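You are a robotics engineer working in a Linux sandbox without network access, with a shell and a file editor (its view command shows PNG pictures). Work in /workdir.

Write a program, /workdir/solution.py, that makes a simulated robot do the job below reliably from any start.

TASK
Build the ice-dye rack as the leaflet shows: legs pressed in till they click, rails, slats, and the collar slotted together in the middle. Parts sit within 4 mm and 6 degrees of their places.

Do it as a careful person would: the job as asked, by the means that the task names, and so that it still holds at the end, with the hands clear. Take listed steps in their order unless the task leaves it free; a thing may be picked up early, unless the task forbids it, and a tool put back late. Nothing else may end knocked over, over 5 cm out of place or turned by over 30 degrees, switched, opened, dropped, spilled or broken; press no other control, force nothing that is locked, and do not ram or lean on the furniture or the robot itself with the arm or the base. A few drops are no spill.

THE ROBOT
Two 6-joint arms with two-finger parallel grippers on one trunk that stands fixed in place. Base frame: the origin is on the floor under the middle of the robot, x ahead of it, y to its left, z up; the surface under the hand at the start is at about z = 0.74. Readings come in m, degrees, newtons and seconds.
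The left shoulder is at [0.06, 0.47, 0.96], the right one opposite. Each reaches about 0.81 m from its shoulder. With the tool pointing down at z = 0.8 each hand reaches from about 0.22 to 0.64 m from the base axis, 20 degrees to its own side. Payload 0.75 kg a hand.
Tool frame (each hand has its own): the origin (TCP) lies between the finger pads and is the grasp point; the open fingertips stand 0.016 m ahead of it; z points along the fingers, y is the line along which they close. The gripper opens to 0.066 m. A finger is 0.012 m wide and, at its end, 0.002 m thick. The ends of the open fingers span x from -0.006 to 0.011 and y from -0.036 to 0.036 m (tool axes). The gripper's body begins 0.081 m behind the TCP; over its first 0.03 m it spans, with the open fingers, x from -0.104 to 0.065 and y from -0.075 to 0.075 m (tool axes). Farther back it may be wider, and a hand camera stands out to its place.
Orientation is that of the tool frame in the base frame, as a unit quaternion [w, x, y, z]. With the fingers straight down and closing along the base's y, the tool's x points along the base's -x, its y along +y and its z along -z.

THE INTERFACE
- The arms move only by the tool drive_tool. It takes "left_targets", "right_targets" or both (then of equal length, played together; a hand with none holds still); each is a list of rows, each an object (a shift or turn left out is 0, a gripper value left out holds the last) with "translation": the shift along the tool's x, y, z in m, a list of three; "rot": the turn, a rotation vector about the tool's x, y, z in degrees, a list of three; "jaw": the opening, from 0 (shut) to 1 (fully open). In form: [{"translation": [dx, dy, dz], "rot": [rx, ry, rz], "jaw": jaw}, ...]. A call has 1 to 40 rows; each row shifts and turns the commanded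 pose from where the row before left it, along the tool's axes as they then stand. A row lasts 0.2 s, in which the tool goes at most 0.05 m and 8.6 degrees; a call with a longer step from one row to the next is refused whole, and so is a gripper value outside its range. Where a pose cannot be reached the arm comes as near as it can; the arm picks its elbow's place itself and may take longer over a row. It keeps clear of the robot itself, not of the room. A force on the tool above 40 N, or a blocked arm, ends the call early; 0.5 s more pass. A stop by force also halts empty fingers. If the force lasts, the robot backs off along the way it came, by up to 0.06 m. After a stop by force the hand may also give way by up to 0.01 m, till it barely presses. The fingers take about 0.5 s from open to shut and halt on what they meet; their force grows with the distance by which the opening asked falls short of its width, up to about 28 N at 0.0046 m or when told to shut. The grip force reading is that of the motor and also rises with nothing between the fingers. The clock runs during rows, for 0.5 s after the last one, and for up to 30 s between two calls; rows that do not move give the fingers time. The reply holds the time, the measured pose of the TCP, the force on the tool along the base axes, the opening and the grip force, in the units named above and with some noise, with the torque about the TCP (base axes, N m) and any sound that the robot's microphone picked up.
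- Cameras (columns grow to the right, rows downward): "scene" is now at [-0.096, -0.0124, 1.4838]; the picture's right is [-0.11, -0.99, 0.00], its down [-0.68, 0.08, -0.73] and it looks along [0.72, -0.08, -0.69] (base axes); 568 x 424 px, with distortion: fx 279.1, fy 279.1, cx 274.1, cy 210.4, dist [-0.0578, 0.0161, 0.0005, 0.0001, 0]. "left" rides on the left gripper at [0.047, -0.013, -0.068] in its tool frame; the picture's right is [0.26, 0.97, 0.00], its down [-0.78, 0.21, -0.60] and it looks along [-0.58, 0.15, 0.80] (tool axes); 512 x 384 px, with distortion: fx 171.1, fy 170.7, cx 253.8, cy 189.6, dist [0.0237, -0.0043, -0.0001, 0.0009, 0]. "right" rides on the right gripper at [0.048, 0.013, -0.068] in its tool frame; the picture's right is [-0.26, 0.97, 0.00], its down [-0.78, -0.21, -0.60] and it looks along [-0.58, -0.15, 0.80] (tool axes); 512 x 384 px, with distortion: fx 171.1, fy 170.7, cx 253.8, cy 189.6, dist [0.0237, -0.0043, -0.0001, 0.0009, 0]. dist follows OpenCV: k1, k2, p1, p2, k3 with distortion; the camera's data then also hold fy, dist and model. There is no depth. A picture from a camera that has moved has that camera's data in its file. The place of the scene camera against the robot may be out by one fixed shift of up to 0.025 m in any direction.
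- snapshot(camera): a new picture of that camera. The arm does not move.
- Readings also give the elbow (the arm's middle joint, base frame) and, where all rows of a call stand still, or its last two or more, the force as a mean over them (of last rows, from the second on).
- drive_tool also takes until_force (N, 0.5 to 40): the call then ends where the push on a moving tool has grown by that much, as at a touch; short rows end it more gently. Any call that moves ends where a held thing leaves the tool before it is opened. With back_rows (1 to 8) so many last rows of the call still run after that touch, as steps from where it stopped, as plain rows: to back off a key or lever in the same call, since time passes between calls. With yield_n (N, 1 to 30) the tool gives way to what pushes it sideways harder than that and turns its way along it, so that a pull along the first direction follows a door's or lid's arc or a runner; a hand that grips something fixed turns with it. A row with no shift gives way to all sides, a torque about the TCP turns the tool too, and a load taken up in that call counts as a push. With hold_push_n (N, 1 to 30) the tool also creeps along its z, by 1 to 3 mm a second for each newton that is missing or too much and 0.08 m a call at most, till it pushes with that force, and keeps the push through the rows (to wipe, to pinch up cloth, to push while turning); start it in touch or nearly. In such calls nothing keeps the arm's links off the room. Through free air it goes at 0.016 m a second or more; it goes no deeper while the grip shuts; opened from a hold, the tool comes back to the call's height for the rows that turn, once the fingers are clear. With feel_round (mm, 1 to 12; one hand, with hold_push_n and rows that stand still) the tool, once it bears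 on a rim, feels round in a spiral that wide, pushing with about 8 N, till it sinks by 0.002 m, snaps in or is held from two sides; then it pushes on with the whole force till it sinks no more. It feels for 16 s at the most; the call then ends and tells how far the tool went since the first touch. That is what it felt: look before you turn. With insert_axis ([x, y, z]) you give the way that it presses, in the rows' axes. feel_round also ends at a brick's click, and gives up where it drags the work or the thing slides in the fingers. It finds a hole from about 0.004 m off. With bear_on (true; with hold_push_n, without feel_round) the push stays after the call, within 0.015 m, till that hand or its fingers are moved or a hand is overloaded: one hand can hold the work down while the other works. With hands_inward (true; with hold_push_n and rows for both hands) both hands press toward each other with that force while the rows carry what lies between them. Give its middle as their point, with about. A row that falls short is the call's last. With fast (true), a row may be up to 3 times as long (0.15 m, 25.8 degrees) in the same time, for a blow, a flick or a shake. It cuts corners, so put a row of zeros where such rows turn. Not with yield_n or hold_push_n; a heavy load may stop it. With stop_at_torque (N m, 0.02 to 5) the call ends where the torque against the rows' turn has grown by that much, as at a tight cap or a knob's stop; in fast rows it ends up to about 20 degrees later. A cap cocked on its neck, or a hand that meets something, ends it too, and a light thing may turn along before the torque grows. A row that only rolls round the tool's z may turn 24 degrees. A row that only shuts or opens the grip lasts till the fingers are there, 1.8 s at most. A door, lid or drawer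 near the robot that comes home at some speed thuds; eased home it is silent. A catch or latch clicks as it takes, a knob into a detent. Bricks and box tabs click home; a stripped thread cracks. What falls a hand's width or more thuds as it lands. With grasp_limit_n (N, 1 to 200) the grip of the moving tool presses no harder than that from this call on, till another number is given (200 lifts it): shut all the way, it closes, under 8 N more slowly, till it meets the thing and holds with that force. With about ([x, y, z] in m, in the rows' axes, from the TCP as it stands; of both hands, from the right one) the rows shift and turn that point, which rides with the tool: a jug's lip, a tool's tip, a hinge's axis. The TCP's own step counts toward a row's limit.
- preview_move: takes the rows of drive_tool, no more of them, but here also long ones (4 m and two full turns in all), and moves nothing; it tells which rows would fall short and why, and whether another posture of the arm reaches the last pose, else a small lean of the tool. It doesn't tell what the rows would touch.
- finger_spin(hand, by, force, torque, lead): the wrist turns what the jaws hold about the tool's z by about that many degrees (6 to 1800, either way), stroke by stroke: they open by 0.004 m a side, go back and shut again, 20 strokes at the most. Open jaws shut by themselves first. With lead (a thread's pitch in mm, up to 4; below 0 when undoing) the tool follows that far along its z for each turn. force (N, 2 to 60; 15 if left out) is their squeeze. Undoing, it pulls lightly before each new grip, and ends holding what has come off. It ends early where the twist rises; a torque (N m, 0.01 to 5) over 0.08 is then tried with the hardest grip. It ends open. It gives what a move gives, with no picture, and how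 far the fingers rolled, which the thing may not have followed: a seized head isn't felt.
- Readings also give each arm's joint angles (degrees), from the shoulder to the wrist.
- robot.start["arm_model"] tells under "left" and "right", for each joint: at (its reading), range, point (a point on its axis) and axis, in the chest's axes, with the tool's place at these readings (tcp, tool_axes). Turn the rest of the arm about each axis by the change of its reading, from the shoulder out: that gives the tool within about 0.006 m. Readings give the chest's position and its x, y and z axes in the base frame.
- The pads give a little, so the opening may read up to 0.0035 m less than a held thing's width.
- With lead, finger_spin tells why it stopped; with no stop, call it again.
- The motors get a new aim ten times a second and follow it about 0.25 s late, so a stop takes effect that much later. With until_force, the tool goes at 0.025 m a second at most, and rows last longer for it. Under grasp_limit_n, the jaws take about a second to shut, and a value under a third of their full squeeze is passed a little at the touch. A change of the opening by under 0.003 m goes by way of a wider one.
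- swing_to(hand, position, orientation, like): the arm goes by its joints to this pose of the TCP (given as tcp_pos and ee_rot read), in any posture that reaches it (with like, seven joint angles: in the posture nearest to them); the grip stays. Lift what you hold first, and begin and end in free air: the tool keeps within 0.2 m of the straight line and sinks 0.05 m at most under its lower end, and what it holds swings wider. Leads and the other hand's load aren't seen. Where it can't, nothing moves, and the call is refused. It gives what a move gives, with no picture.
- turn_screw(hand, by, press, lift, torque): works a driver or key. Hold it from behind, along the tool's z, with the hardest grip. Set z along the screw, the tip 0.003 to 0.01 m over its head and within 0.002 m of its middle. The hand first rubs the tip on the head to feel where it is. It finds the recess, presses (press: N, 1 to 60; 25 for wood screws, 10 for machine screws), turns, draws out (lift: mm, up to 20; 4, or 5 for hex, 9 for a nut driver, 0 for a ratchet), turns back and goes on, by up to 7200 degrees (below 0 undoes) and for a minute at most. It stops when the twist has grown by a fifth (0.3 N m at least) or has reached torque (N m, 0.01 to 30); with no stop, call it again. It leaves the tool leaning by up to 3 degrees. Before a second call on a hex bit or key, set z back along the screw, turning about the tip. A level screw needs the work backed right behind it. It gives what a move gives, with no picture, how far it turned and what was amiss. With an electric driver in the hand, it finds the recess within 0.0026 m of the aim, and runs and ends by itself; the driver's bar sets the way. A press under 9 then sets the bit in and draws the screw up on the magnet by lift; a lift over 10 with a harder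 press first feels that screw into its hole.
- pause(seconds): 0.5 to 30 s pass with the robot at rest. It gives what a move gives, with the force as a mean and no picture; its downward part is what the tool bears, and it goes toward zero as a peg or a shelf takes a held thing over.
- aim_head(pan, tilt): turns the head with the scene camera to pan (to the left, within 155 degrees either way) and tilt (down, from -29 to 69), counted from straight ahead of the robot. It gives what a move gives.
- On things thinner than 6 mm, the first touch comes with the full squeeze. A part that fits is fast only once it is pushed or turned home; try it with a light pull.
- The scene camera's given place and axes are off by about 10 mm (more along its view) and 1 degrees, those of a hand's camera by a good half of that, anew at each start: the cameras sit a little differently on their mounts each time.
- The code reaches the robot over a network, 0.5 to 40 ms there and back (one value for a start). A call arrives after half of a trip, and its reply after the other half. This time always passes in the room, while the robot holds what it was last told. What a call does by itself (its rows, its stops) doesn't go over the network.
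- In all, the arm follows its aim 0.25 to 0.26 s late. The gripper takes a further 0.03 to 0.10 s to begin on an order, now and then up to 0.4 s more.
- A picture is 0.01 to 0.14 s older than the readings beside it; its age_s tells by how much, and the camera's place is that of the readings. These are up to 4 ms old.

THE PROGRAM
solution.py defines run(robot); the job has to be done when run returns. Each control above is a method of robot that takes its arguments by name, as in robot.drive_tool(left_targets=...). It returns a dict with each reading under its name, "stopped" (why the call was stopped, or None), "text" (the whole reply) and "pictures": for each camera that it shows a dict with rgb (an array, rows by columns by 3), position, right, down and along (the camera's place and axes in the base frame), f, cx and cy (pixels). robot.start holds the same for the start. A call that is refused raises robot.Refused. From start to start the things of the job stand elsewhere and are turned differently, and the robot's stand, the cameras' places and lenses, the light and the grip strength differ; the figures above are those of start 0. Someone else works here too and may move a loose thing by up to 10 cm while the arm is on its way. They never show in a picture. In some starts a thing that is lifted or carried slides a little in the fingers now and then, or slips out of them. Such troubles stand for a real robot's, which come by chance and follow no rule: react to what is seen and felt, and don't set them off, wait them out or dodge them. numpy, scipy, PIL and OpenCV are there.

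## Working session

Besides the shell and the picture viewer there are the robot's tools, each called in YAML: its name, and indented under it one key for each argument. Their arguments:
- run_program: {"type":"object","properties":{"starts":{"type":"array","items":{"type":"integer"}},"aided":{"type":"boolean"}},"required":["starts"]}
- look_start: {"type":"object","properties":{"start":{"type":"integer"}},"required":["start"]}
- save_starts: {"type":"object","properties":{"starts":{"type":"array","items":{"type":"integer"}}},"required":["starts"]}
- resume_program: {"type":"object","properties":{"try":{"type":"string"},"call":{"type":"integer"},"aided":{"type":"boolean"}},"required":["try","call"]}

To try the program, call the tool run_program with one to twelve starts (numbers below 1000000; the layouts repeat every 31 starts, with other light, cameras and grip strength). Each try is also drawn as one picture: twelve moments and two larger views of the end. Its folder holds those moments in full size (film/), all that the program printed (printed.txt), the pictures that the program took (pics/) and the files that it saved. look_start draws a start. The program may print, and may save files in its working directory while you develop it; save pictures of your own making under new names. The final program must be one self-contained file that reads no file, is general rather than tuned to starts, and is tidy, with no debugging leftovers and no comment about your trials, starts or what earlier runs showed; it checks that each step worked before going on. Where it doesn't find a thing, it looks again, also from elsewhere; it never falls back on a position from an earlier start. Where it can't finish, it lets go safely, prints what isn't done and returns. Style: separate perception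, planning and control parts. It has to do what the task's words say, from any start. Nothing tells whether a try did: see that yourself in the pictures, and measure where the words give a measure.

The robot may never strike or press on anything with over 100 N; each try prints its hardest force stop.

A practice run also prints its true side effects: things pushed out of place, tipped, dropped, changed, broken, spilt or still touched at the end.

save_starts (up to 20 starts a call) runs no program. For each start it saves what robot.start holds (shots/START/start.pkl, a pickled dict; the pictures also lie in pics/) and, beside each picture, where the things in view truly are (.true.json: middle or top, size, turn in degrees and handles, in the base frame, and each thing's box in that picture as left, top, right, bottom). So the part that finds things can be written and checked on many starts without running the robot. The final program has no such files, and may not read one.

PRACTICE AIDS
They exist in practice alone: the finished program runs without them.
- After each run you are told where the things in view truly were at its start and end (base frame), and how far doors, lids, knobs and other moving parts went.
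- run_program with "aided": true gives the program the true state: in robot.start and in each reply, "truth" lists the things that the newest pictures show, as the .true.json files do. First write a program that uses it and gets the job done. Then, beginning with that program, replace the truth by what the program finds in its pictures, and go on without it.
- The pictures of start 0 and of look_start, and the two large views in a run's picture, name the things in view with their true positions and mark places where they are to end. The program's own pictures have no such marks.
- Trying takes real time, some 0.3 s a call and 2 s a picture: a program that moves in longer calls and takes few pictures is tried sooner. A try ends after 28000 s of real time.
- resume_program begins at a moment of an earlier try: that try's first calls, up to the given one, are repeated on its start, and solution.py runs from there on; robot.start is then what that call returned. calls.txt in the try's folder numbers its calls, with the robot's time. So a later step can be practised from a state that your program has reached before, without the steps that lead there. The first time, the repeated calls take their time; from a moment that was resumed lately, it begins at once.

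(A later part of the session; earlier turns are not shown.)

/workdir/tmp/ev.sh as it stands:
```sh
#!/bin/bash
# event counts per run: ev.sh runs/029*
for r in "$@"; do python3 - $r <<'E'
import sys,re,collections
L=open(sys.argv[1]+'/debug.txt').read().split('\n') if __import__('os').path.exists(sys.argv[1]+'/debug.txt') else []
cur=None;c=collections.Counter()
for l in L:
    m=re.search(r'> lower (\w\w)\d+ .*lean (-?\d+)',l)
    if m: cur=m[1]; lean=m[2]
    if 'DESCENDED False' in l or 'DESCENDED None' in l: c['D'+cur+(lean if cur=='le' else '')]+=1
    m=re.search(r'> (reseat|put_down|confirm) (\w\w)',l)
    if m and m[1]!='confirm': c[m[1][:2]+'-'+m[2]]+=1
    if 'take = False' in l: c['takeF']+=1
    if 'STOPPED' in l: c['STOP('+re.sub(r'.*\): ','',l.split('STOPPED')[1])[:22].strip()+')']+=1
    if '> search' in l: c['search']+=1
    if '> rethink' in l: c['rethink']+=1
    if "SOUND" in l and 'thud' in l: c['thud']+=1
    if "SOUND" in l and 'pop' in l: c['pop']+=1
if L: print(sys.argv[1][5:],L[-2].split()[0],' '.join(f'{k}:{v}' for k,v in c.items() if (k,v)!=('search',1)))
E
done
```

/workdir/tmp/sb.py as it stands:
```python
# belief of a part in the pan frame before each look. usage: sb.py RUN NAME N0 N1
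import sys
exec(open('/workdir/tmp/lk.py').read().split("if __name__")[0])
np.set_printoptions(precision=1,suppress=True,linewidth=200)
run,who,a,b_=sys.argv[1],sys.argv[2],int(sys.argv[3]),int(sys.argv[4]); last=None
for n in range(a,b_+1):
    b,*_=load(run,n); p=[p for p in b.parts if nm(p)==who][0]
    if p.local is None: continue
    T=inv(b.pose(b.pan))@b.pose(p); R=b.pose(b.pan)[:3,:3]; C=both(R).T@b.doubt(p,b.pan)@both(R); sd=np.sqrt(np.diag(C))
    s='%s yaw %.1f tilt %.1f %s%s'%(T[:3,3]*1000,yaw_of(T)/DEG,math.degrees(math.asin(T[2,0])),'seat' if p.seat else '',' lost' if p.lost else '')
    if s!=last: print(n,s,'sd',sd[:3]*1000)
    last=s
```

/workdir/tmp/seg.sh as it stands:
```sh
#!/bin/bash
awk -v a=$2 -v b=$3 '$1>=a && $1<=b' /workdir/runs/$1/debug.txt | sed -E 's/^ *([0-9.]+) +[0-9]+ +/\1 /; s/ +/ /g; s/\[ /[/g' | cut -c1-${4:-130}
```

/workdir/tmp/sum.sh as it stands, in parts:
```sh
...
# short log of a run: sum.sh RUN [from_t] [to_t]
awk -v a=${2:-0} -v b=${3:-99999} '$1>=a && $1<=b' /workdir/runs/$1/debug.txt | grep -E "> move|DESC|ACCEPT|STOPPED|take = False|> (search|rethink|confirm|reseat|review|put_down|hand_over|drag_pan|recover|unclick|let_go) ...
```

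```bash
cd /workdir && tmp/ev.sh runs/034*; python3 tmp/fe.py $(ls runs | grep ^034) | sed -E 's/\([0-9.]+\)//g' | cut -c1-150; for r in 247 225; do echo == $r; grep "DESCENDED F\|DESCENDED N\|> move\|> reseat\|> put_down\|SOUND 't\|SOUND 'p\|> search\|take = F\|STOPPED\|> rethink\|> unclick" runs/034_start$r/debug.txt | sed -E 's/^ *([0-9.]+) +[0-9]+ +/\1 /; s/ +/ /g; s/\[site[^]]*\]//g; s/ open [0-9]+ c[0-9.]+\]//g; s/> move plan //' | cut -c1-90; done
```

```text
034_start142 764.9 re-sl:1
034_start225 1399.0 search:5 takeF:2 re-sh:1 re-ra:1 re-lo:1 STOP(the held thing left th):1
034_start231 656.2 
034_start233 662.2 
034_start237 779.3 search:2 re-sl:1 STOP(the held thing left th):1
034_start239 701.5 
034_start242 791.8 search:3 Dle-15:1 STOP(the held thing left th):1 takeF:1 re-sl:1
034_start243 752.6 
034_start245 721.4 Dsh:1
034_start247 1214.6 re-ra:1
034_start142 ra2 1.2 ra3 0.7 lo4 1.4 lo5 0.7 sh7 1.4 sh8 1.4 sl10 1.2 sl11 0.9 sl12 1.5 sl13 1.5 sl14 1.0
034_start225 ra2 1.6 ra3 1.6 lo4 0.8 lo5 0.9 sh7 1.2 sh8 1.2 sl10 1.6 sl11 1.4 sl12 1.7 sl13 2.3 sl14 1.7
034_start231 ra2 1.2 ra3 1.0 lo4 1.1 lo5 1.4 sh7 1.6 sh8 1.9 sl10 1.2 sl11 1.1 sl12 1.3 sl13 1.1 sl14 0.7
034_start233 ra2 1.4 ra3 1.7 lo4 1.2 lo5 1.5 sh7 1.5 sh8 0.8 sl10 1.6 sl11 1.6 sl12 1.5 sl13 1.5 sl14 1.3
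034_start237 ra2 1.3 ra3 1.8 lo4 0.9 lo5 0.8 sh7 0.8 sh8 1.4 sl10 3.0 sl11 1.6 sl12 1.4 sl13 2.0 sl14 2.3
034_start239 ra2 2.0 ra3 1.3 lo4 0.9 lo5 0.8 sh7 0.8 sh8 0.8 sl10 1.3 sl11 1.8 sl12 1.2 sl13 1.4 sl14 1.3
034_start242 ra2 1.2 ra3 1.2 lo4 1.3 lo5 1.3 sh7 1.8 sh8 2.1 sl10 1.7 sl11 1.4 sl12 1.4 sl13 0.7 sl14 0.8
034_start243 ra2 0.9 ra3 0.8 lo4 2.1 lo5 1.3 sh7 1.3 sh8 2.2 sl10 2.5 sl11 1.6 sl12 0.8 sl13 2.2 sl14 1.4
034_start245 ra2 0.7 ra3 0.7 lo4 1.5 lo5 1.2 sh7 0.7 sh8 1.2 sl10 1.2 sl11 1.5 sl12 2.1 sl13 1.2 sl14 1.4
034_start247 ra2 1.6 ra3 0.7 lo4 1.2 lo5 1.2 sh7 2.1 sh8 0.7 sl10 2.1 sl11 1.6 sl12 1.2 sl13 2.3 sl14 1.2
rail 20 true mean [-0.2 -0.3 -0.7] sd [0.8 0.7 0. ] belief-true mean [-0.1 -0.1  0.1] sd [0.5 0.4 0.4] max [0.9 0.8 0.9]
long wall 20 true mean [-0.1  0.  -0.7] sd [0.8 0.6 0. ] belief-true mean [-0.   0.1  0.7] sd [0.7 0.4 0.2] max [1.4 0.8 0.9]
short wall 20 true mean [-0.1  0.  -0.7] sd [0.8 1.  0. ] belief-true mean [-0.1 -0.   0.6] sd [0.7 0.5 0.4] max [1.8 1.3 2.2]
slat 50 true mean [-0.3 -0.6 -0.7] sd [0.8 1.  0. ] belief-true mean [0.1 0.1 0.4] sd [0.4 0.5 0.1] max [0.8 1.1 0.8]
== 247
43.9 > search
43.9 c0.3 ra3 l lean 15 -> l lean 15 seat(rail 298 256)
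95.6 c0.1 le19 r lean -15 -> r lean -15 seat(leg 105 68)
125.9 c0.4 le18 r lean -30 -> r lean -30 seat(leg 105 -68)
157.7 c0.0 le17 r lean 0 -> r lean 0 seat(leg -105 68)
184.8 c5.1 le20 r lean -15 HANDOVER -> l lean 45 seat(leg -105 -68)
246.7 c0.4 ra3 l lean 30 -> l lean 30 seat(rail 0 -68)
278.8 c0.1 ra2 l lean 0 -> l lean 0 seat(rail 0 68)
324.0 c3.0 sl10 l lean -30 HANDOVER -> r lean 30 seat(slat -72 0)
382.5 c1.3 sl12 l lean 30 -> l lean 30 seat(slat -36 0)
419.5 c0.6 sl14 l lean -15 -> l lean -15 seat(slat 0 0)
450.6 c0.4 sl13 l lean -15 -> l lean -15 seat(slat 36 0)
477.0 c0.3 sl11 l lean 0 -> l lean 0 seat(slat 72 0)
517.4 c0.1 lo5 r lean -15 -> r lean -15 seat(long wall 0 -46)
546.9 c0.2 lo4 r lean 15 -> r lean 15 seat(long wall 0 46)
593.7 > reseat ra3 seat(rail 0 -68)
608.1 c0.5 lo4 r lean 0 -> r lean 0 seat(long wall 358 -260)
643.8 c0.6 lo5 l lean -30 -> l lean -30 seat(long wall 538 64)
669.2 c0.8 sl10 r lean 15 -> r lean 15 seat(slat 346 -332)
696.7 c1.1 sl14 l lean 15 -> l lean 15 seat(slat 346 208)
728.2 c0.9 sl12 r lean -15 -> r lean -15 seat(slat 562 -104)
753.2 c0.9 sl11 l lean 0 -> l lean 0 seat(slat 346 280)
778.2 c0.7 sl13 l lean 15 -> l lean 15 seat(slat 502 280)
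804.3 c0.1 ra3 r lean -15 -> r lean -15 seat(rail 0 -68)
841.9 c0.1 sl10 r lean 0 -> r lean 0 seat(slat -72 0)
872.9 c0.8 sl12 r lean 15 -> r lean 15 seat(slat -36 0)
911.0 c0.6 sl11 l lean 15 -> l lean 15 seat(slat 0 0)
945.0 c0.4 sl14 l lean 15 -> l lean 15 seat(slat 36 0)
978.7 c0.3 sl13 l lean 0 -> l lean 0 seat(slat 72 0)
1020.8 c0.1 lo4 r lean 0 -> r lean 0 seat(long wall 0 46)
1049.5 c0.3 lo5 l lean -30 -> l lean -30 seat(long wall 0 -46)
1096.5 c0.5 sh7 r lean 30 -> r lean 30 seat(short wall 66 0)
1148.7 c0.0 sh8 r lean 0 -> r lean 0 seat(short wall -66 0)
== 225
43.6 > search
62.2 c1.3 ra3 r lean 15 -> r lean 15 seat(rail 334 -344)
113.9 c0.2 le18 r lean -15 -> r lean -15 seat(leg 105 68)
145.3 c0.6 le19 r lean -30 -> r lean -30 seat(leg 105 -68)
174.7 c0.1 le17 r lean 15 -> r lean 15 seat(leg -105 68)
204.1 c1.7 le20 r lean 45 -> r lean 45 seat(leg -105 -68)
213.3 < take = False
213.3 c1.7 le20 r lean 45 -> r lean 45 seat(leg -105 -68)
217.8 < take = False
217.8 > search
221.4 c2.0 le20 r lean 45 -> r lean 45 seat(leg -105 -68)
265.8 c0.3 ra3 r lean -15 -> r lean -15 seat(rail 0 -68)
302.1 c0.1 ra2 l lean 0 -> l lean 0 seat(rail 0 68)
351.5 c1.4 sl12 l lean -45 -> l lean -45 seat(slat -72 0)
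381.9 c1.2 sl10 l lean 15 -> l lean 15 seat(slat -36 0)
412.9 c0.5 sl14 l lean -15 -> l lean -15 seat(slat 0 0)
447.6 c0.4 sl11 l lean -15 -> l lean -15 seat(slat 36 0)
475.7 c0.3 sl13 l lean 0 -> l lean 0 seat(slat 72 0)
520.1 c0.1 lo5 r lean -15 -> r lean -15 seat(long wall 0 -46)
555.4 c0.8 lo4 r lean -15 -> r lean -15 seat(long wall 0 46)
597.0 c0.6 sh7 r lean 30 -> r lean 30 seat(short wall 66 0)
634.4 c1.7 sh8 r lean -30 -> r lean -30 seat(short wall -66 0)
682.2 > reseat sh8 seat(short wall -66 0)
707.8 > reseat ra3 seat(rail 0 -68)
717.7 > reseat lo5 seat(long wall 0 -46)
788.8 c0.3 sh7 l lean 0 -> l lean 0 seat(short wall 346 160)
811.5 c0.3 sh8 r lean 0 -> r lean 0 seat(short wall 358 -212)
837.5 c0.6 lo5 r lean -30 -> r lean -30 seat(long wall 538 -68)
861.8 c0.6 lo4 r lean 0 -> r lean 0 seat(long wall 346 -308)
886.6 c0.8 sl12 r lean 0 -> r lean 0 seat(slat 466 -344)
908.9 c0.9 sl11 l lean 0 -> l lean 0 seat(slat 514 232)
935.9 c0.5 sl13 l lean 0 -> l lean 0 seat(slat 346 268)
959.9 c1.0 sl10 r lean 0 -> r lean 0 seat(slat 430 -404)
985.6 c1.0 sl14 r lean 0 -> r lean 0 seat(slat 610 -368)
1010.5 c0.1 ra3 r lean -15 -> r lean -15 seat(rail 0 -68)
1047.3 c0.0 sl11 l lean 0 -> l lean 0 seat(slat 72 0)
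1076.6 c0.4 sl13 l lean -15 -> l lean -15 seat(slat 36 0)
1105.1 c0.4 sl12 r lean 0 -> r lean 0 seat(slat 0 0)
1119.2 > search
1119.9 STOPPED stopped in row 1 (right hand): the held thing left the tool; the commanded 
1124.1 > search
1139.9 c0.4 sl10 r lean 0 -> r lean 0 seat(slat 0 0)
1171.3 > search
1175.2 c0.3 sl14 r lean 0 -> r lean 0 seat(slat -36 0)
1205.7 c0.4 sl12 r lean 0 -> r lean 0 seat(slat -72 0)
1244.9 c0.1 lo4 r lean 0 -> r lean 0 seat(long wall 0 46)
1273.0 c0.4 lo5 r lean -30 -> r lean -30 seat(long wall 0 -46)
1315.4 c0.0 sh7 l lean 0 -> l lean 0 seat(short wall 66 0)
1350.0 c0.0 sh8 r lean 0 -> r lean 0 seat(short wall -66 0)
```

```bash
cd /workdir && tmp/seg.sh 034_start247 570 609 260 | grep -v "steer\|ANCHOR"; python3 tmp/tr.py 034_start247 ra 30 110 | cut -c1-150; python3 tmp/sb.py 034_start247 ra3 40 104
```

```text
579.4 DESCENDED True h 2.4 beside 0.5 []
579.4 < lower = True
579.4 > release lo4 r[site [-16.3 0. 14.2] lean 15 open 32 c0.0] seat(long wall 0 46)
581.0 < grip right 32 = 32.3
583.7 look 91 right pa1:0.79/0.5 d[-0.4 0. 0.1] [-0. -0. 0.] lo4:0.86/1.0 d[-0.2 -0.1 0.3] [-0.4 -0.2 -0.2] lo5:0.88/0.7 sl10:0.90/0.8 sl11:0.97/0.7 sl14:0.90/0.5 sl13:0.83/0.7
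583.7 < release = 
583.7 ACCEPT? lo4 [-0.2 0.2 0. ] 0.3 mm 0.6 deg
583.7 < move = True
583.7 > review 6
586.5 look 92 right bo0:0.92/0.3 d[0.5 -0.4 -0.1] [0.1 0. 0. ] pa1:0.88/0.5 d[0.3 -0.6 -0. ] [0.1 0. 0. ] ra2:0.77/0.4 ra3:0.81/0.5 lo4:0.89/0.9 lo5:0.92/1.0 sl10:0.96/0.6 sl11:0.94/0.7 sl12:0.80/0.7 sl13:0.80/0.7 sl14:0.88/0.6
593.7 look 93 left bo0:0.84/0.3 d[-0. -0.1 -0.3] [-0. -0. -0.] pa1:0.79/0.5 d[-0. -0.3 -0.3] [-0. -0. -0.] ra2:0.80/0.6 ra3:0.66/0.2 lo4:0.88/1.0 lo5:0.92/0.7 sl10:0.89/0.4 sl11:0.87/0.6 sl12:0.77/0.5 sl13:0.86/0.7 sl14:0.87/0.6 le18:0.66/0.3
593.7 > confirm ra3 seat(rail 0 -68) 2
593.7 > inspect ra3 2
593.7 > reseat ra3 seat(rail 0 -68)
593.7 > review 3
600.9 look 94 right bo0:0.92/0.3 d[-0. 0.4 -0.1] [-0. -0. -0.] pa1:0.88/0.5 d[-0.2 0.3 -0.1] [-0. -0. -0.] ra2:0.79/0.5 ra3:0.82/0.5 lo4:0.88/0.9 lo5:0.92/1.0 sl10:0.96/0.7 sl11:0.95/0.7 sl12:0.85/0.7 sl13:0.77/0.7 sl14:0.84/0.6
608.1 look 95 left bo0:0.86/0.3 d[0.1 0. 0. ] [-0. 0. 0.] pa1:0.78/0.5 d[0.1 0. 0. ] [-0. 0. 0.1] ra2:0.78/0.6 ra3:0.55/0.2 bad lo4:0.88/1.0 lo5:0.93/0.7 sl10:0.80/0.4 sl11:0.93/0.7 sl12:0.79/0.5 sl13:0.85/0.7 sl14:0.86/0.7 le18:0.69/0.3
608.1 > move plan c0.5 lo4 r[site [2. 0. 14.] lean 0 open 32 c0.0] -> r[site [2. 0. 14.] lean 0 open 32 c0.0] seat(long wall 358 -260)
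30 189.4 ra[-290.  -84.   -1.] y0.0 t0 ra[-274.   -9.   -1.] y0.0 t0
42 265.3 ra[ -1.  70. 118.] y0.0 t0
43 266.6 ra[-2. 70. 93.] y0.0 t0
44 278.8 ra[ 1. 68. 60.] y0.0 t0
47 296.0 ra[ -1. -68. 116.] y0.0 t0
48 297.3 ra[ -1. -68.  93.] y0.0 t0
49 311.7 ra[ -0. -67.  60.] y0.0 t0
64 419.5 ra[-1. 69. 60.] y0.0 t0
40 [291.2  83.9  -0.8] yaw -0.2 tilt 0.0  sd [0.4 0.4 0.3]
42 [ -0.9 -70.5 119.9] yaw -179.6 tilt 0.2  sd [2.  0.5 2. ]
43 [  1.1 -70.1  93.5] yaw -179.8 tilt -0.1  sd [0.4 0.3 0.4]
44 [ -0.  -68.   60.7] yaw 180.0 tilt 0.0 seat sd [0.5 0.5 0.3]
45 [ -0.3 -68.2  60.6] yaw 179.8 tilt 0.0 seat sd [0.3 0.3 0.2]
46 [ -0.4 -68.3  60.6] yaw 179.8 tilt 0.0 seat sd [0.3 0.3 0.2]
48 [ -0.6 -68.3  60.6] yaw 179.8 tilt 0.0 seat sd [0.2 0.2 0.2]
49 [ -0.6 -68.4  60.6] yaw 179.7 tilt 0.0 seat sd [0.2 0.2 0.2]
51 [ -0.7 -68.4  60.5] yaw 179.7 tilt 0.1 seat sd [0.4 0.4 0.3]
52 [ -0.7 -68.3  60.6] yaw 179.6 tilt 0.1 seat sd [0.3 0.3 0.3]
53 [ -0.8 -68.4  60.5] yaw 179.7 tilt 0.1 seat sd [0.2 0.3 0.2]
54 [ -0.8 -68.4  60.6] yaw 179.7 tilt 0.1 seat sd [0.2 0.3 0.2]
55 [ -0.8 -68.4  60.5] yaw 179.7 tilt 0.1 seat sd [0.2 0.2 0.2]
56 [ -0.7 -68.3  60.5] yaw 179.7 tilt 0.0 seat sd [0.2 0.2 0.2]
57 [ -0.7 -68.2  60.5] yaw 179.7 tilt 0.0 seat sd [0.2 0.2 0.2]
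59 [ -0.8 -68.2  60.5] yaw 179.7 tilt 0.1 seat sd [0.2 0.2 0.2]
60 [ -0.7 -68.2  60.5] yaw 179.7 tilt 0.1 seat sd [0.2 0.2 0.2]
63 [ -0.6 -68.2  60.5] yaw 179.7 tilt 0.0 seat sd [0.1 0.2 0.2]
65 [ -0.5 -68.3  60.5] yaw 179.7 tilt 0.0 seat sd [0.1 0.1 0.1]
68 [ -0.4 -68.3  60.5] yaw 179.7 tilt 0.0 seat sd [0.1 0.1 0.1]
70 [ -0.4 -68.4  60.5] yaw 179.7 tilt 0.1 seat sd [0.1 0.1 0.1]
74 [ -0.4 -68.4  60.5] yaw 179.7 tilt 0.0 seat sd [0.1 0.1 0.1]
75 [ -0.3 -68.5  60.5] yaw 179.7 tilt 0.0 seat sd [0.1 0.1 0.1]
78 [ -0.3 -68.5  60.5] yaw 179.8 tilt 0.0 seat sd [0.1 0.1 0.1]
81 [  0.3 -68.7  60.4] yaw 179.8 tilt -0.0 seat sd [0.4 0.3 0.3]
82 [  0.4 -68.6  60.4] yaw 179.8 tilt 0.0 seat sd [0.3 0.3 0.3]
84 [  0.5 -68.6  60.4] yaw 179.8 tilt 0.0 seat sd [0.3 0.3 0.3]
86 [  0.5 -68.5  60.4] yaw 179.8 tilt -0.0 seat sd [0.2 0.2 0.2]
89 [  0.5 -68.5  60.4] yaw 179.8 tilt 0.0 seat sd [0.2 0.2 0.2]
90 [  0.5 -68.5  60.4] yaw 179.8 tilt -0.0 seat sd [0.2 0.2 0.2]
91 [  0.6 -68.5  60.4] yaw 179.8 tilt -0.0 seat sd [0.2 0.2 0.2]
93 [  0.8 -69.7  59. ] yaw -179.8 tilt -0.0 seat sd [0.4 0.5 0.7]
94 [  0.3 -68.9  59.9] yaw -179.9 tilt -0.0  sd [4.2 3.5 2.1]
95 [  0.8 -69.6  59.1] yaw -179.8 tilt -0.1  sd [0.4 0.5 0.6]
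96 [  0.9 -69.5  59.1] yaw -179.8 tilt -0.1  sd [0.3 0.4 0.6]
97 [  0.8 -69.5  59.1] yaw -179.8 tilt -0.1  sd [0.3 0.4 0.6]
98 [  0.9 -69.5  59.1] yaw -179.8 tilt -0.1  sd [0.3 0.4 0.6]
99 [  0.8 -69.5  59.1] yaw -179.8 tilt -0.1  sd [1.3 1.2 0.6]
100 [  0.2 -69.9  59.1] yaw -179.9 tilt -0.1  sd [0.5 0.6 0.6]
101 [  0.5 -69.5  59.1] yaw -179.8 tilt -0.3  sd [0.3 0.5 0.5]
102 [  0.7 -69.4  59.3] yaw -180.0 tilt -0.3  sd [0.3 0.4 0.5]
103 [  0.7 -69.4  59.3] yaw -180.0 tilt -0.2  sd [0.3 0.4 0.5]
104 [  0.7 -69.3  59.3] yaw -180.0 tilt -0.2  sd [0.3 0.4 0.5]
```

```bash
cd /workdir && tmp/seg.sh 034_start225 660 790 230 | grep -v "steer\|ANCHOR"; python3 tmp/tr.py 034_start225 ra,sh,lo 100 135 | cut -c1-200
```

```text
668.9 bear 2 moved [-2.7 0.1 -4. ] F [0.7 0.6 5.3]
669.8 bear 4 moved [-2.8 -0.3 -3.3] F [1.5 1.5 5.4]
670.8 bear 8 moved [-4. -0.4 -3.5] F [1.5 0.2 12. ]
670.8 DESCENDED True h 6.7 beside 10.3 []
670.8 < lower = True
670.8 > release sh8 r[site [-18.8 0. 20.3] lean -30 open 32 c1.1] seat(short wall -66 0)
672.5 < grip right 32 = 32
675.2 look 106 right pa1:0.69/0.2 d[0.9 -0.1 -0.2] [0.1 -0. 0.2] sh8:0.85/0.9 bad d[0.2 -1.3 0.2] [2.8 -0.5 0.1] lo5:0.69/0.7 lo4:0.88/0.5 sl12:0.21/0.2 bad sl10:0.90/0.4 sl11:0.86/0.4
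675.2 < release = 
675.2 ACCEPT? sh8 [-2.7 10.4 1. ] 10.8 mm 3.3 deg
675.2 > confirm sh8 seat(short wall -66 0) 0.4
675.2 > inspect sh8 2
678.8 look 107 right bo0:0.79/0.5 d[-0. -0.7 -0.7] [0.1 -0.1 -0. ] pa1:0.81/0.3 d[0.2 -1.6 -0.5] [0.1 -0.1 -0.2] ra2:0.74/0.4 ra3:0.28/0.1 bad lo4:0.88/0.7 lo5:0.75/0.8 LOST sh7:0.58/0.7 LOST sh8:0.90/1.0 sl10:0.70/0.9 sl11:0.58/0
682.2 look 108 right bo0:0.90/0.4 d[0.4 -0.4 -0.2] [-0. 0. 0.1] pa1:0.59/0.5 d[0.5 -0.7 -0.1] [-0. 0. 0.] ra2:0.46/0.4 bad ra3:0.44/0.5 LOST lo4:0.59/0.9 bad lo5:0.53/0.7 LOST sh7:0.74/0.8 sh8:0.90/0.8 sl10:0.75/0.3 sl11:0.73/0.7 
682.2 > reseat sh8 seat(short wall -66 0)
682.2 > ease_in sh8 r[site [2. 0. 18.] lean 0 open 32 c0.0] seat(short wall -66 0)
682.2 > take sh8 r[site [2. 0. 18.] lean 0 open 32 c0.0]
686.9 look 109 right sh8:0.85/1.0 d[1.2 -0.6 -2.5] [-0.2 -2.9 1.3] pa1:0.67/0.3 d[1. 1. 0.3] [-0. 0. -0.] lo4:0.85/0.7 sl10:0.50/0.8 bad sl11:0.69/0.5 sl14:0.85/0.7 ra2:0.62/0.4
689.3 look 110 right sh8:0.90/1.0 d[0. -0. 0.4] [-0. -0.3 -0.1] pa1:0.65/0.3 d[0.1 0.1 0.2] [-0. -0. -0.1] lo4:0.79/0.6 sl10:0.61/0.4 sl14:0.96/0.5 ra2:0.61/0.3 le17:0.72/0.1
694.4 < grip right 0 = 9
694.4 < take = True
701.5 bear 2 moved [-0.1 -0. -0. ] F [-0.8 -0.2 17. ]
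702.5 bear 4 moved [0.1 0. -0.1] F [1.5 2.8 22.3]
703.4 bear 8 moved [-0.1 -0.2 -0.1] F [-0.2 0.7 22.9]
703.4 < ease_in = r[site [2.1 0. 17.6] lean -0 open 32 c0.0]
703.4 > release sh8 r[site [2.1 0. 17.6] lean -0 open 32 c0.0] seat(short wall -66 0)
705.1 < grip right 32 = 32
707.8 look 111 right pa1:0.66/0.3 d[0.1 -0.1 -0.1] [0. 0. -0.2] sh8:0.89/1.0 d[1. -0.4 -0. ] [-0.2 -0.6 0.1] lo4:0.89/0.5 sl10:0.62/0.8 bad sl11:0.69/0.5 sl14:0.90/0.5 ra2:0.60/0.4
707.8 < release = 
707.8 ACCEPT? sh8 [0.9 1.8 1. ] 2.2 mm 0.9 deg
707.8 < move = True
707.8 > confirm ra3 seat(rail 0 -68) 2
707.8 > inspect ra3 2
707.8 > reseat ra3 seat(rail 0 -68)
707.8 > confirm lo5 seat(long wall 0 -46) 2
707.8 > inspect lo5 2
710.6 look 112 right bo0:0.81/0.3 d[0.2 -0.4 0.3] [0. 0. 0.] pa1:0.71/0.5 d[0.2 -0.7 0.3] [0. 0. 0.1] ra2:0.61/0.5 ra3:0.24/0.6 LOST lo4:0.89/0.5 lo5:0.80/0.8 sh7:0.76/0.4 sh8:0.92/0.8 sl10:0.69/0.8 sl11:0.88/0.7 sl12:0.43/0.4 LOS
717.7 look 113 left bo0:0.83/0.4 d[-0.7 0. 0. ] [0. -0.1 0. ] pa1:0.67/0.4 d[-1.1 0.4 0.2] [0. -0.1 0.1] ra2:0.73/0.5 ra3:0.70/0.3 lo4:0.82/0.4 lo5:0.79/0.7 sh7:0.92/0.7 sh8:0.88/0.4 sl10:0.96/0.6 sl11:0.97/0.7 sl12:0.96/0.4 sl13:
717.7 > reseat lo5 seat(long wall 0 -46)
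717.7 > ease_in lo5 r[site [-20.1 0. 16. ] lean -15 open 32 c0.0] seat(long wall 0 -46)
721.2 > take lo5 r[site [-20.1 0. 16. ] lean -15 open 32 c0.0]
724.2 look 114 right lo5:0.86/0.7 d[-0.1 -0.7 0.2] [-0.1 -0.2 -0.2] pa1:0.71/0.1 bad d[-0.1 -0.6 0. ] [0. 0. 0.] sh8:0.95/0.5 sh7:0.87/0.5 lo4:0.93/0.3 sl12:0.67/0.2 sl13:0.88/0.1
725.7 look 115 right lo5:0.86/0.7 d[0.2 -0.2 0.1] [0.1 -0.1 0. ] pa1:0.73/0.0 d[0.3 -0.2 0.2] [0. -0. 0.1] sh8:0.89/0.5 sl12:0.59/0.2 sl14:0.86/0.6 sl11:0.89/0.2 sl10:0.46/0.4 bad
730.6 < grip right 0 = 9.4
730.6 < take = True
735.1 < ease_in = r[site [-21.8 0. 13.4] lean -15 open 32 c0.0]
735.1 > release lo5 r[site [-21.8 0. 13.4] lean -15 open 32 c0.0] seat(long wall 0 -46)
736.8 < grip right 32 = 32.4
739.3 look 116 right pa1:0.81/0.1 d[-0.5 0.3 -0.3] [-0. 0. 0.1] lo5:0.91/0.7 d[-0.6 0.2 -0.3] [-0.4 0.1 0. ] sh8:0.30/0.5 LOST sh7:0.88/0.5 lo4:0.49/0.3 bad sl13:0.90/0.1 sl12:0.49/0.3 bad
739.3 < release = 
739.3 ACCEPT? lo5 [0.1 2.8 0.1] 2.8 mm 0.5 deg
739.3 > confirm lo5 seat(long wall 0 -46) 0.4
739.3 > inspect lo5 2
742.2 look 117 right bo0:0.81/0.3 d[0.5 0.4 0.2] [0. -0.1 -0. ] pa1:0.85/0.4 d[1. 0.4 0.3] [0. -0.1 -0.1] ra2:0.64/0.5 ra3:0.78/0.2 lo4:0.76/0.5 lo5:0.81/0.9 sh7:0.78/0.4 sh8:0.95/0.7 sl10:0.76/0.8 sl11:0.90/0.7 sl12:0.47/0.4 bad 
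749.4 look 118 left bo0:0.84/0.3 d[0.6 0.1 0.2] [-0.1 0.1 -0. ] pa1:0.84/0.4 d[0.5 0.1 0.3] [-0.1 0.1 -0. ] ra2:0.75/0.5 ra3:0.83/0.2 lo4:0.91/0.6 lo5:0.89/0.8 sh7:0.98/0.9 sh8:0.79/0.5 sl10:0.82/0.7 sl11:0.91/0.8 sl12:0.94/0.2 sl
749.4 > confirm lo4 seat(long wall 0 46) 2
749.4 > inspect lo4 2
756.0 look 119 right bo0:0.92/0.5 d[-0. -0.1 0.3] [-0.1 0. 0. ] pa1:0.80/0.5 d[-0.2 -0.1 0.2] [-0.1 0. -0. ] ra2:0.72/0.7 ra3:0.69/0.1 lo4:0.85/0.9 lo5:0.88/0.5 sh7:0.75/0.8 sh8:0.94/0.4 sl10:0.72/0.4 sl11:0.82/0.6 sl12:0.68/0.4 s
762.4 look 120 left bo0:0.89/0.4 d[-0.1 -0.1 -0.2] [0. 0. -0.] pa1:0.81/0.6 d[-0.2 -0.1 -0.2] [0. 0. -0.] ra2:0.80/0.7 ra3:0.55/0.3 bad lo4:0.85/0.8 lo5:0.80/0.5 sh7:0.94/0.4 sh8:0.77/0.7 sl10:0.92/0.6 sl11:0.91/0.4 sl12:0.90/0.2 
762.4 > confirm lo5 seat(long wall 0 -46) 2
762.4 > inspect lo5 2
769.7 look 121 right bo0:0.86/0.3 d[-0.3 -0.1 -0.5] [0. -0. -0.] pa1:0.85/0.4 d[-0.3 -0.1 -0.4] [0. -0. -0.] ra2:0.69/0.5 ra3:0.63/0.2 lo4:0.88/0.5 lo5:0.83/0.8 sh7:0.67/0.4 sh8:0.86/0.8 sl10:0.74/0.8 sl11:0.87/0.7 sl12:0.47/0.4 b
776.1 look 122 left bo0:0.88/0.3 d[0.1 0.4 0.3] [-0. -0.1 -0.1] pa1:0.83/0.4 d[-0. 0.4 0.4] [-0. -0.1 -0.1] ra2:0.75/0.6 ra3:0.86/0.2 lo4:0.91/0.5 lo5:0.87/0.8 sh7:0.94/0.8 sh8:0.78/0.5 sl10:0.81/0.7 sl11:0.89/0.8 sl12:0.93/0.2 sl
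776.1 > review 3
782.6 look 123 right bo0:0.86/0.4 d[0.2 0.2 0.1] [-0. -0. 0.] pa1:0.83/0.5 d[0.1 0.2 0.1] [-0. -0. 0.] ra2:0.64/0.6 ra3:0.69/0.2 lo4:0.83/0.9 lo5:0.89/0.6 sh7:0.69/0.6 sh8:0.96/0.6 sl10:0.75/0.6 sl11:0.82/0.5 sl12:0.56/0.4 sl14:0.
788.8 look 124 left bo0:0.93/0.4 d[-0.2 -0.1 -0.5] [0. -0.1 0.1] pa1:0.85/0.5 d[-0.2 -0. -0.5] [0. -0.1 0.1] ra2:0.81/0.6 ra3:0.72/0.2 lo4:0.86/0.8 lo5:0.91/0.6 sh7:0.97/0.6 sh8:0.79/0.6 sl10:0.78/0.5 sl11:0.80/0.6 sl13:0.58/0.4 s
788.8 > move plan c0.3 sh7 l[site [2. 0. 18.] lean 0 open 32 c0.0] -> l[site [2. 0. 18.] lean 0 open 32 c0.0] seat(short wall 346 160)
788.8 > take sh7 l[site [2. 0. 18.] lean 0 open 32 c0.0]
100 617.3 ra[  1.3 -67.   60. ] y0.0 t0 ra[ 0.6 69.1 60. ] y0.0 t0 lo[  0.6 -46.   95. ] y0.0 t0 sh[245.5 275.7   5. ] y105.0 t6 lo[ 0.4 46.  95. ] y0.0 t0 sh[-66.   -2.3 155. ] y90.0 t1
101 634.4 sh[-65.   -0.3  95. ] y90.0 t1
104 655.6 sh[ 66.    0.3 177. ] y90.0 t1
105 657.1 sh[ 65.1  -1.7 154. ] y90.0 t1
106 675.2 lo[ -0.2 -51.   96. ] y-2.0 t5 sh[ 67.4  -9.7 106. ] y88.0 t10 lo[ 2.4 45.1 95. ] y0.0 t0 sh[-64.   -2.2  96. ] y88.0 t1
111 707.8 lo[ -0.4 -45.   96. ] y1.0 t4 sh[ 65.    0.3 106. ] y90.0 t10 lo[-0.7 50.  95. ] y3.0 t0
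116 739.3 sh[66.1 -0.7 95. ] y91.0 t0 lo[-0.5 44.  95. ] y1.0 t0 sh[-66.   -2.3  95. ] y91.0 t0
127 802.9 sh[65.1 -0.7 95. ] y91.0 t3 sh[-183.5  -47.4   50. ] y92.0 t0
128 811.5 sh[-181.5  -46.4    8. ] y93.0 t0
131 829.5 lo[ -0.3 -48.   95. ] y0.0 t0 sh[189.8 -19.4  52. ] y93.0 t1 lo[-2.5 43.9 95. ] y0.0 t0
132 837.5 sh[189.9 -22.4   8. ] y93.0 t0
135 852.3 lo[ 36.6 155.4  52. ] y2.0 t0
```

```bash
cd /workdir && wc -l src/*.py
```

```text
   129 src/a_geom.py
   298 src/b_shapes.py
   127 src/c_kin.py
   231 src/d_view.py
   213 src/e_belief.py
   457 src/f_sight.py
   536 src/g_plan.py
   137 src/h_control.py
   323 src/i_skills.py
   307 src/j_job.py
    50 src/xlib.py
    31 src/xlib2.py
   120 src/z_debug.py
  2959 total
```

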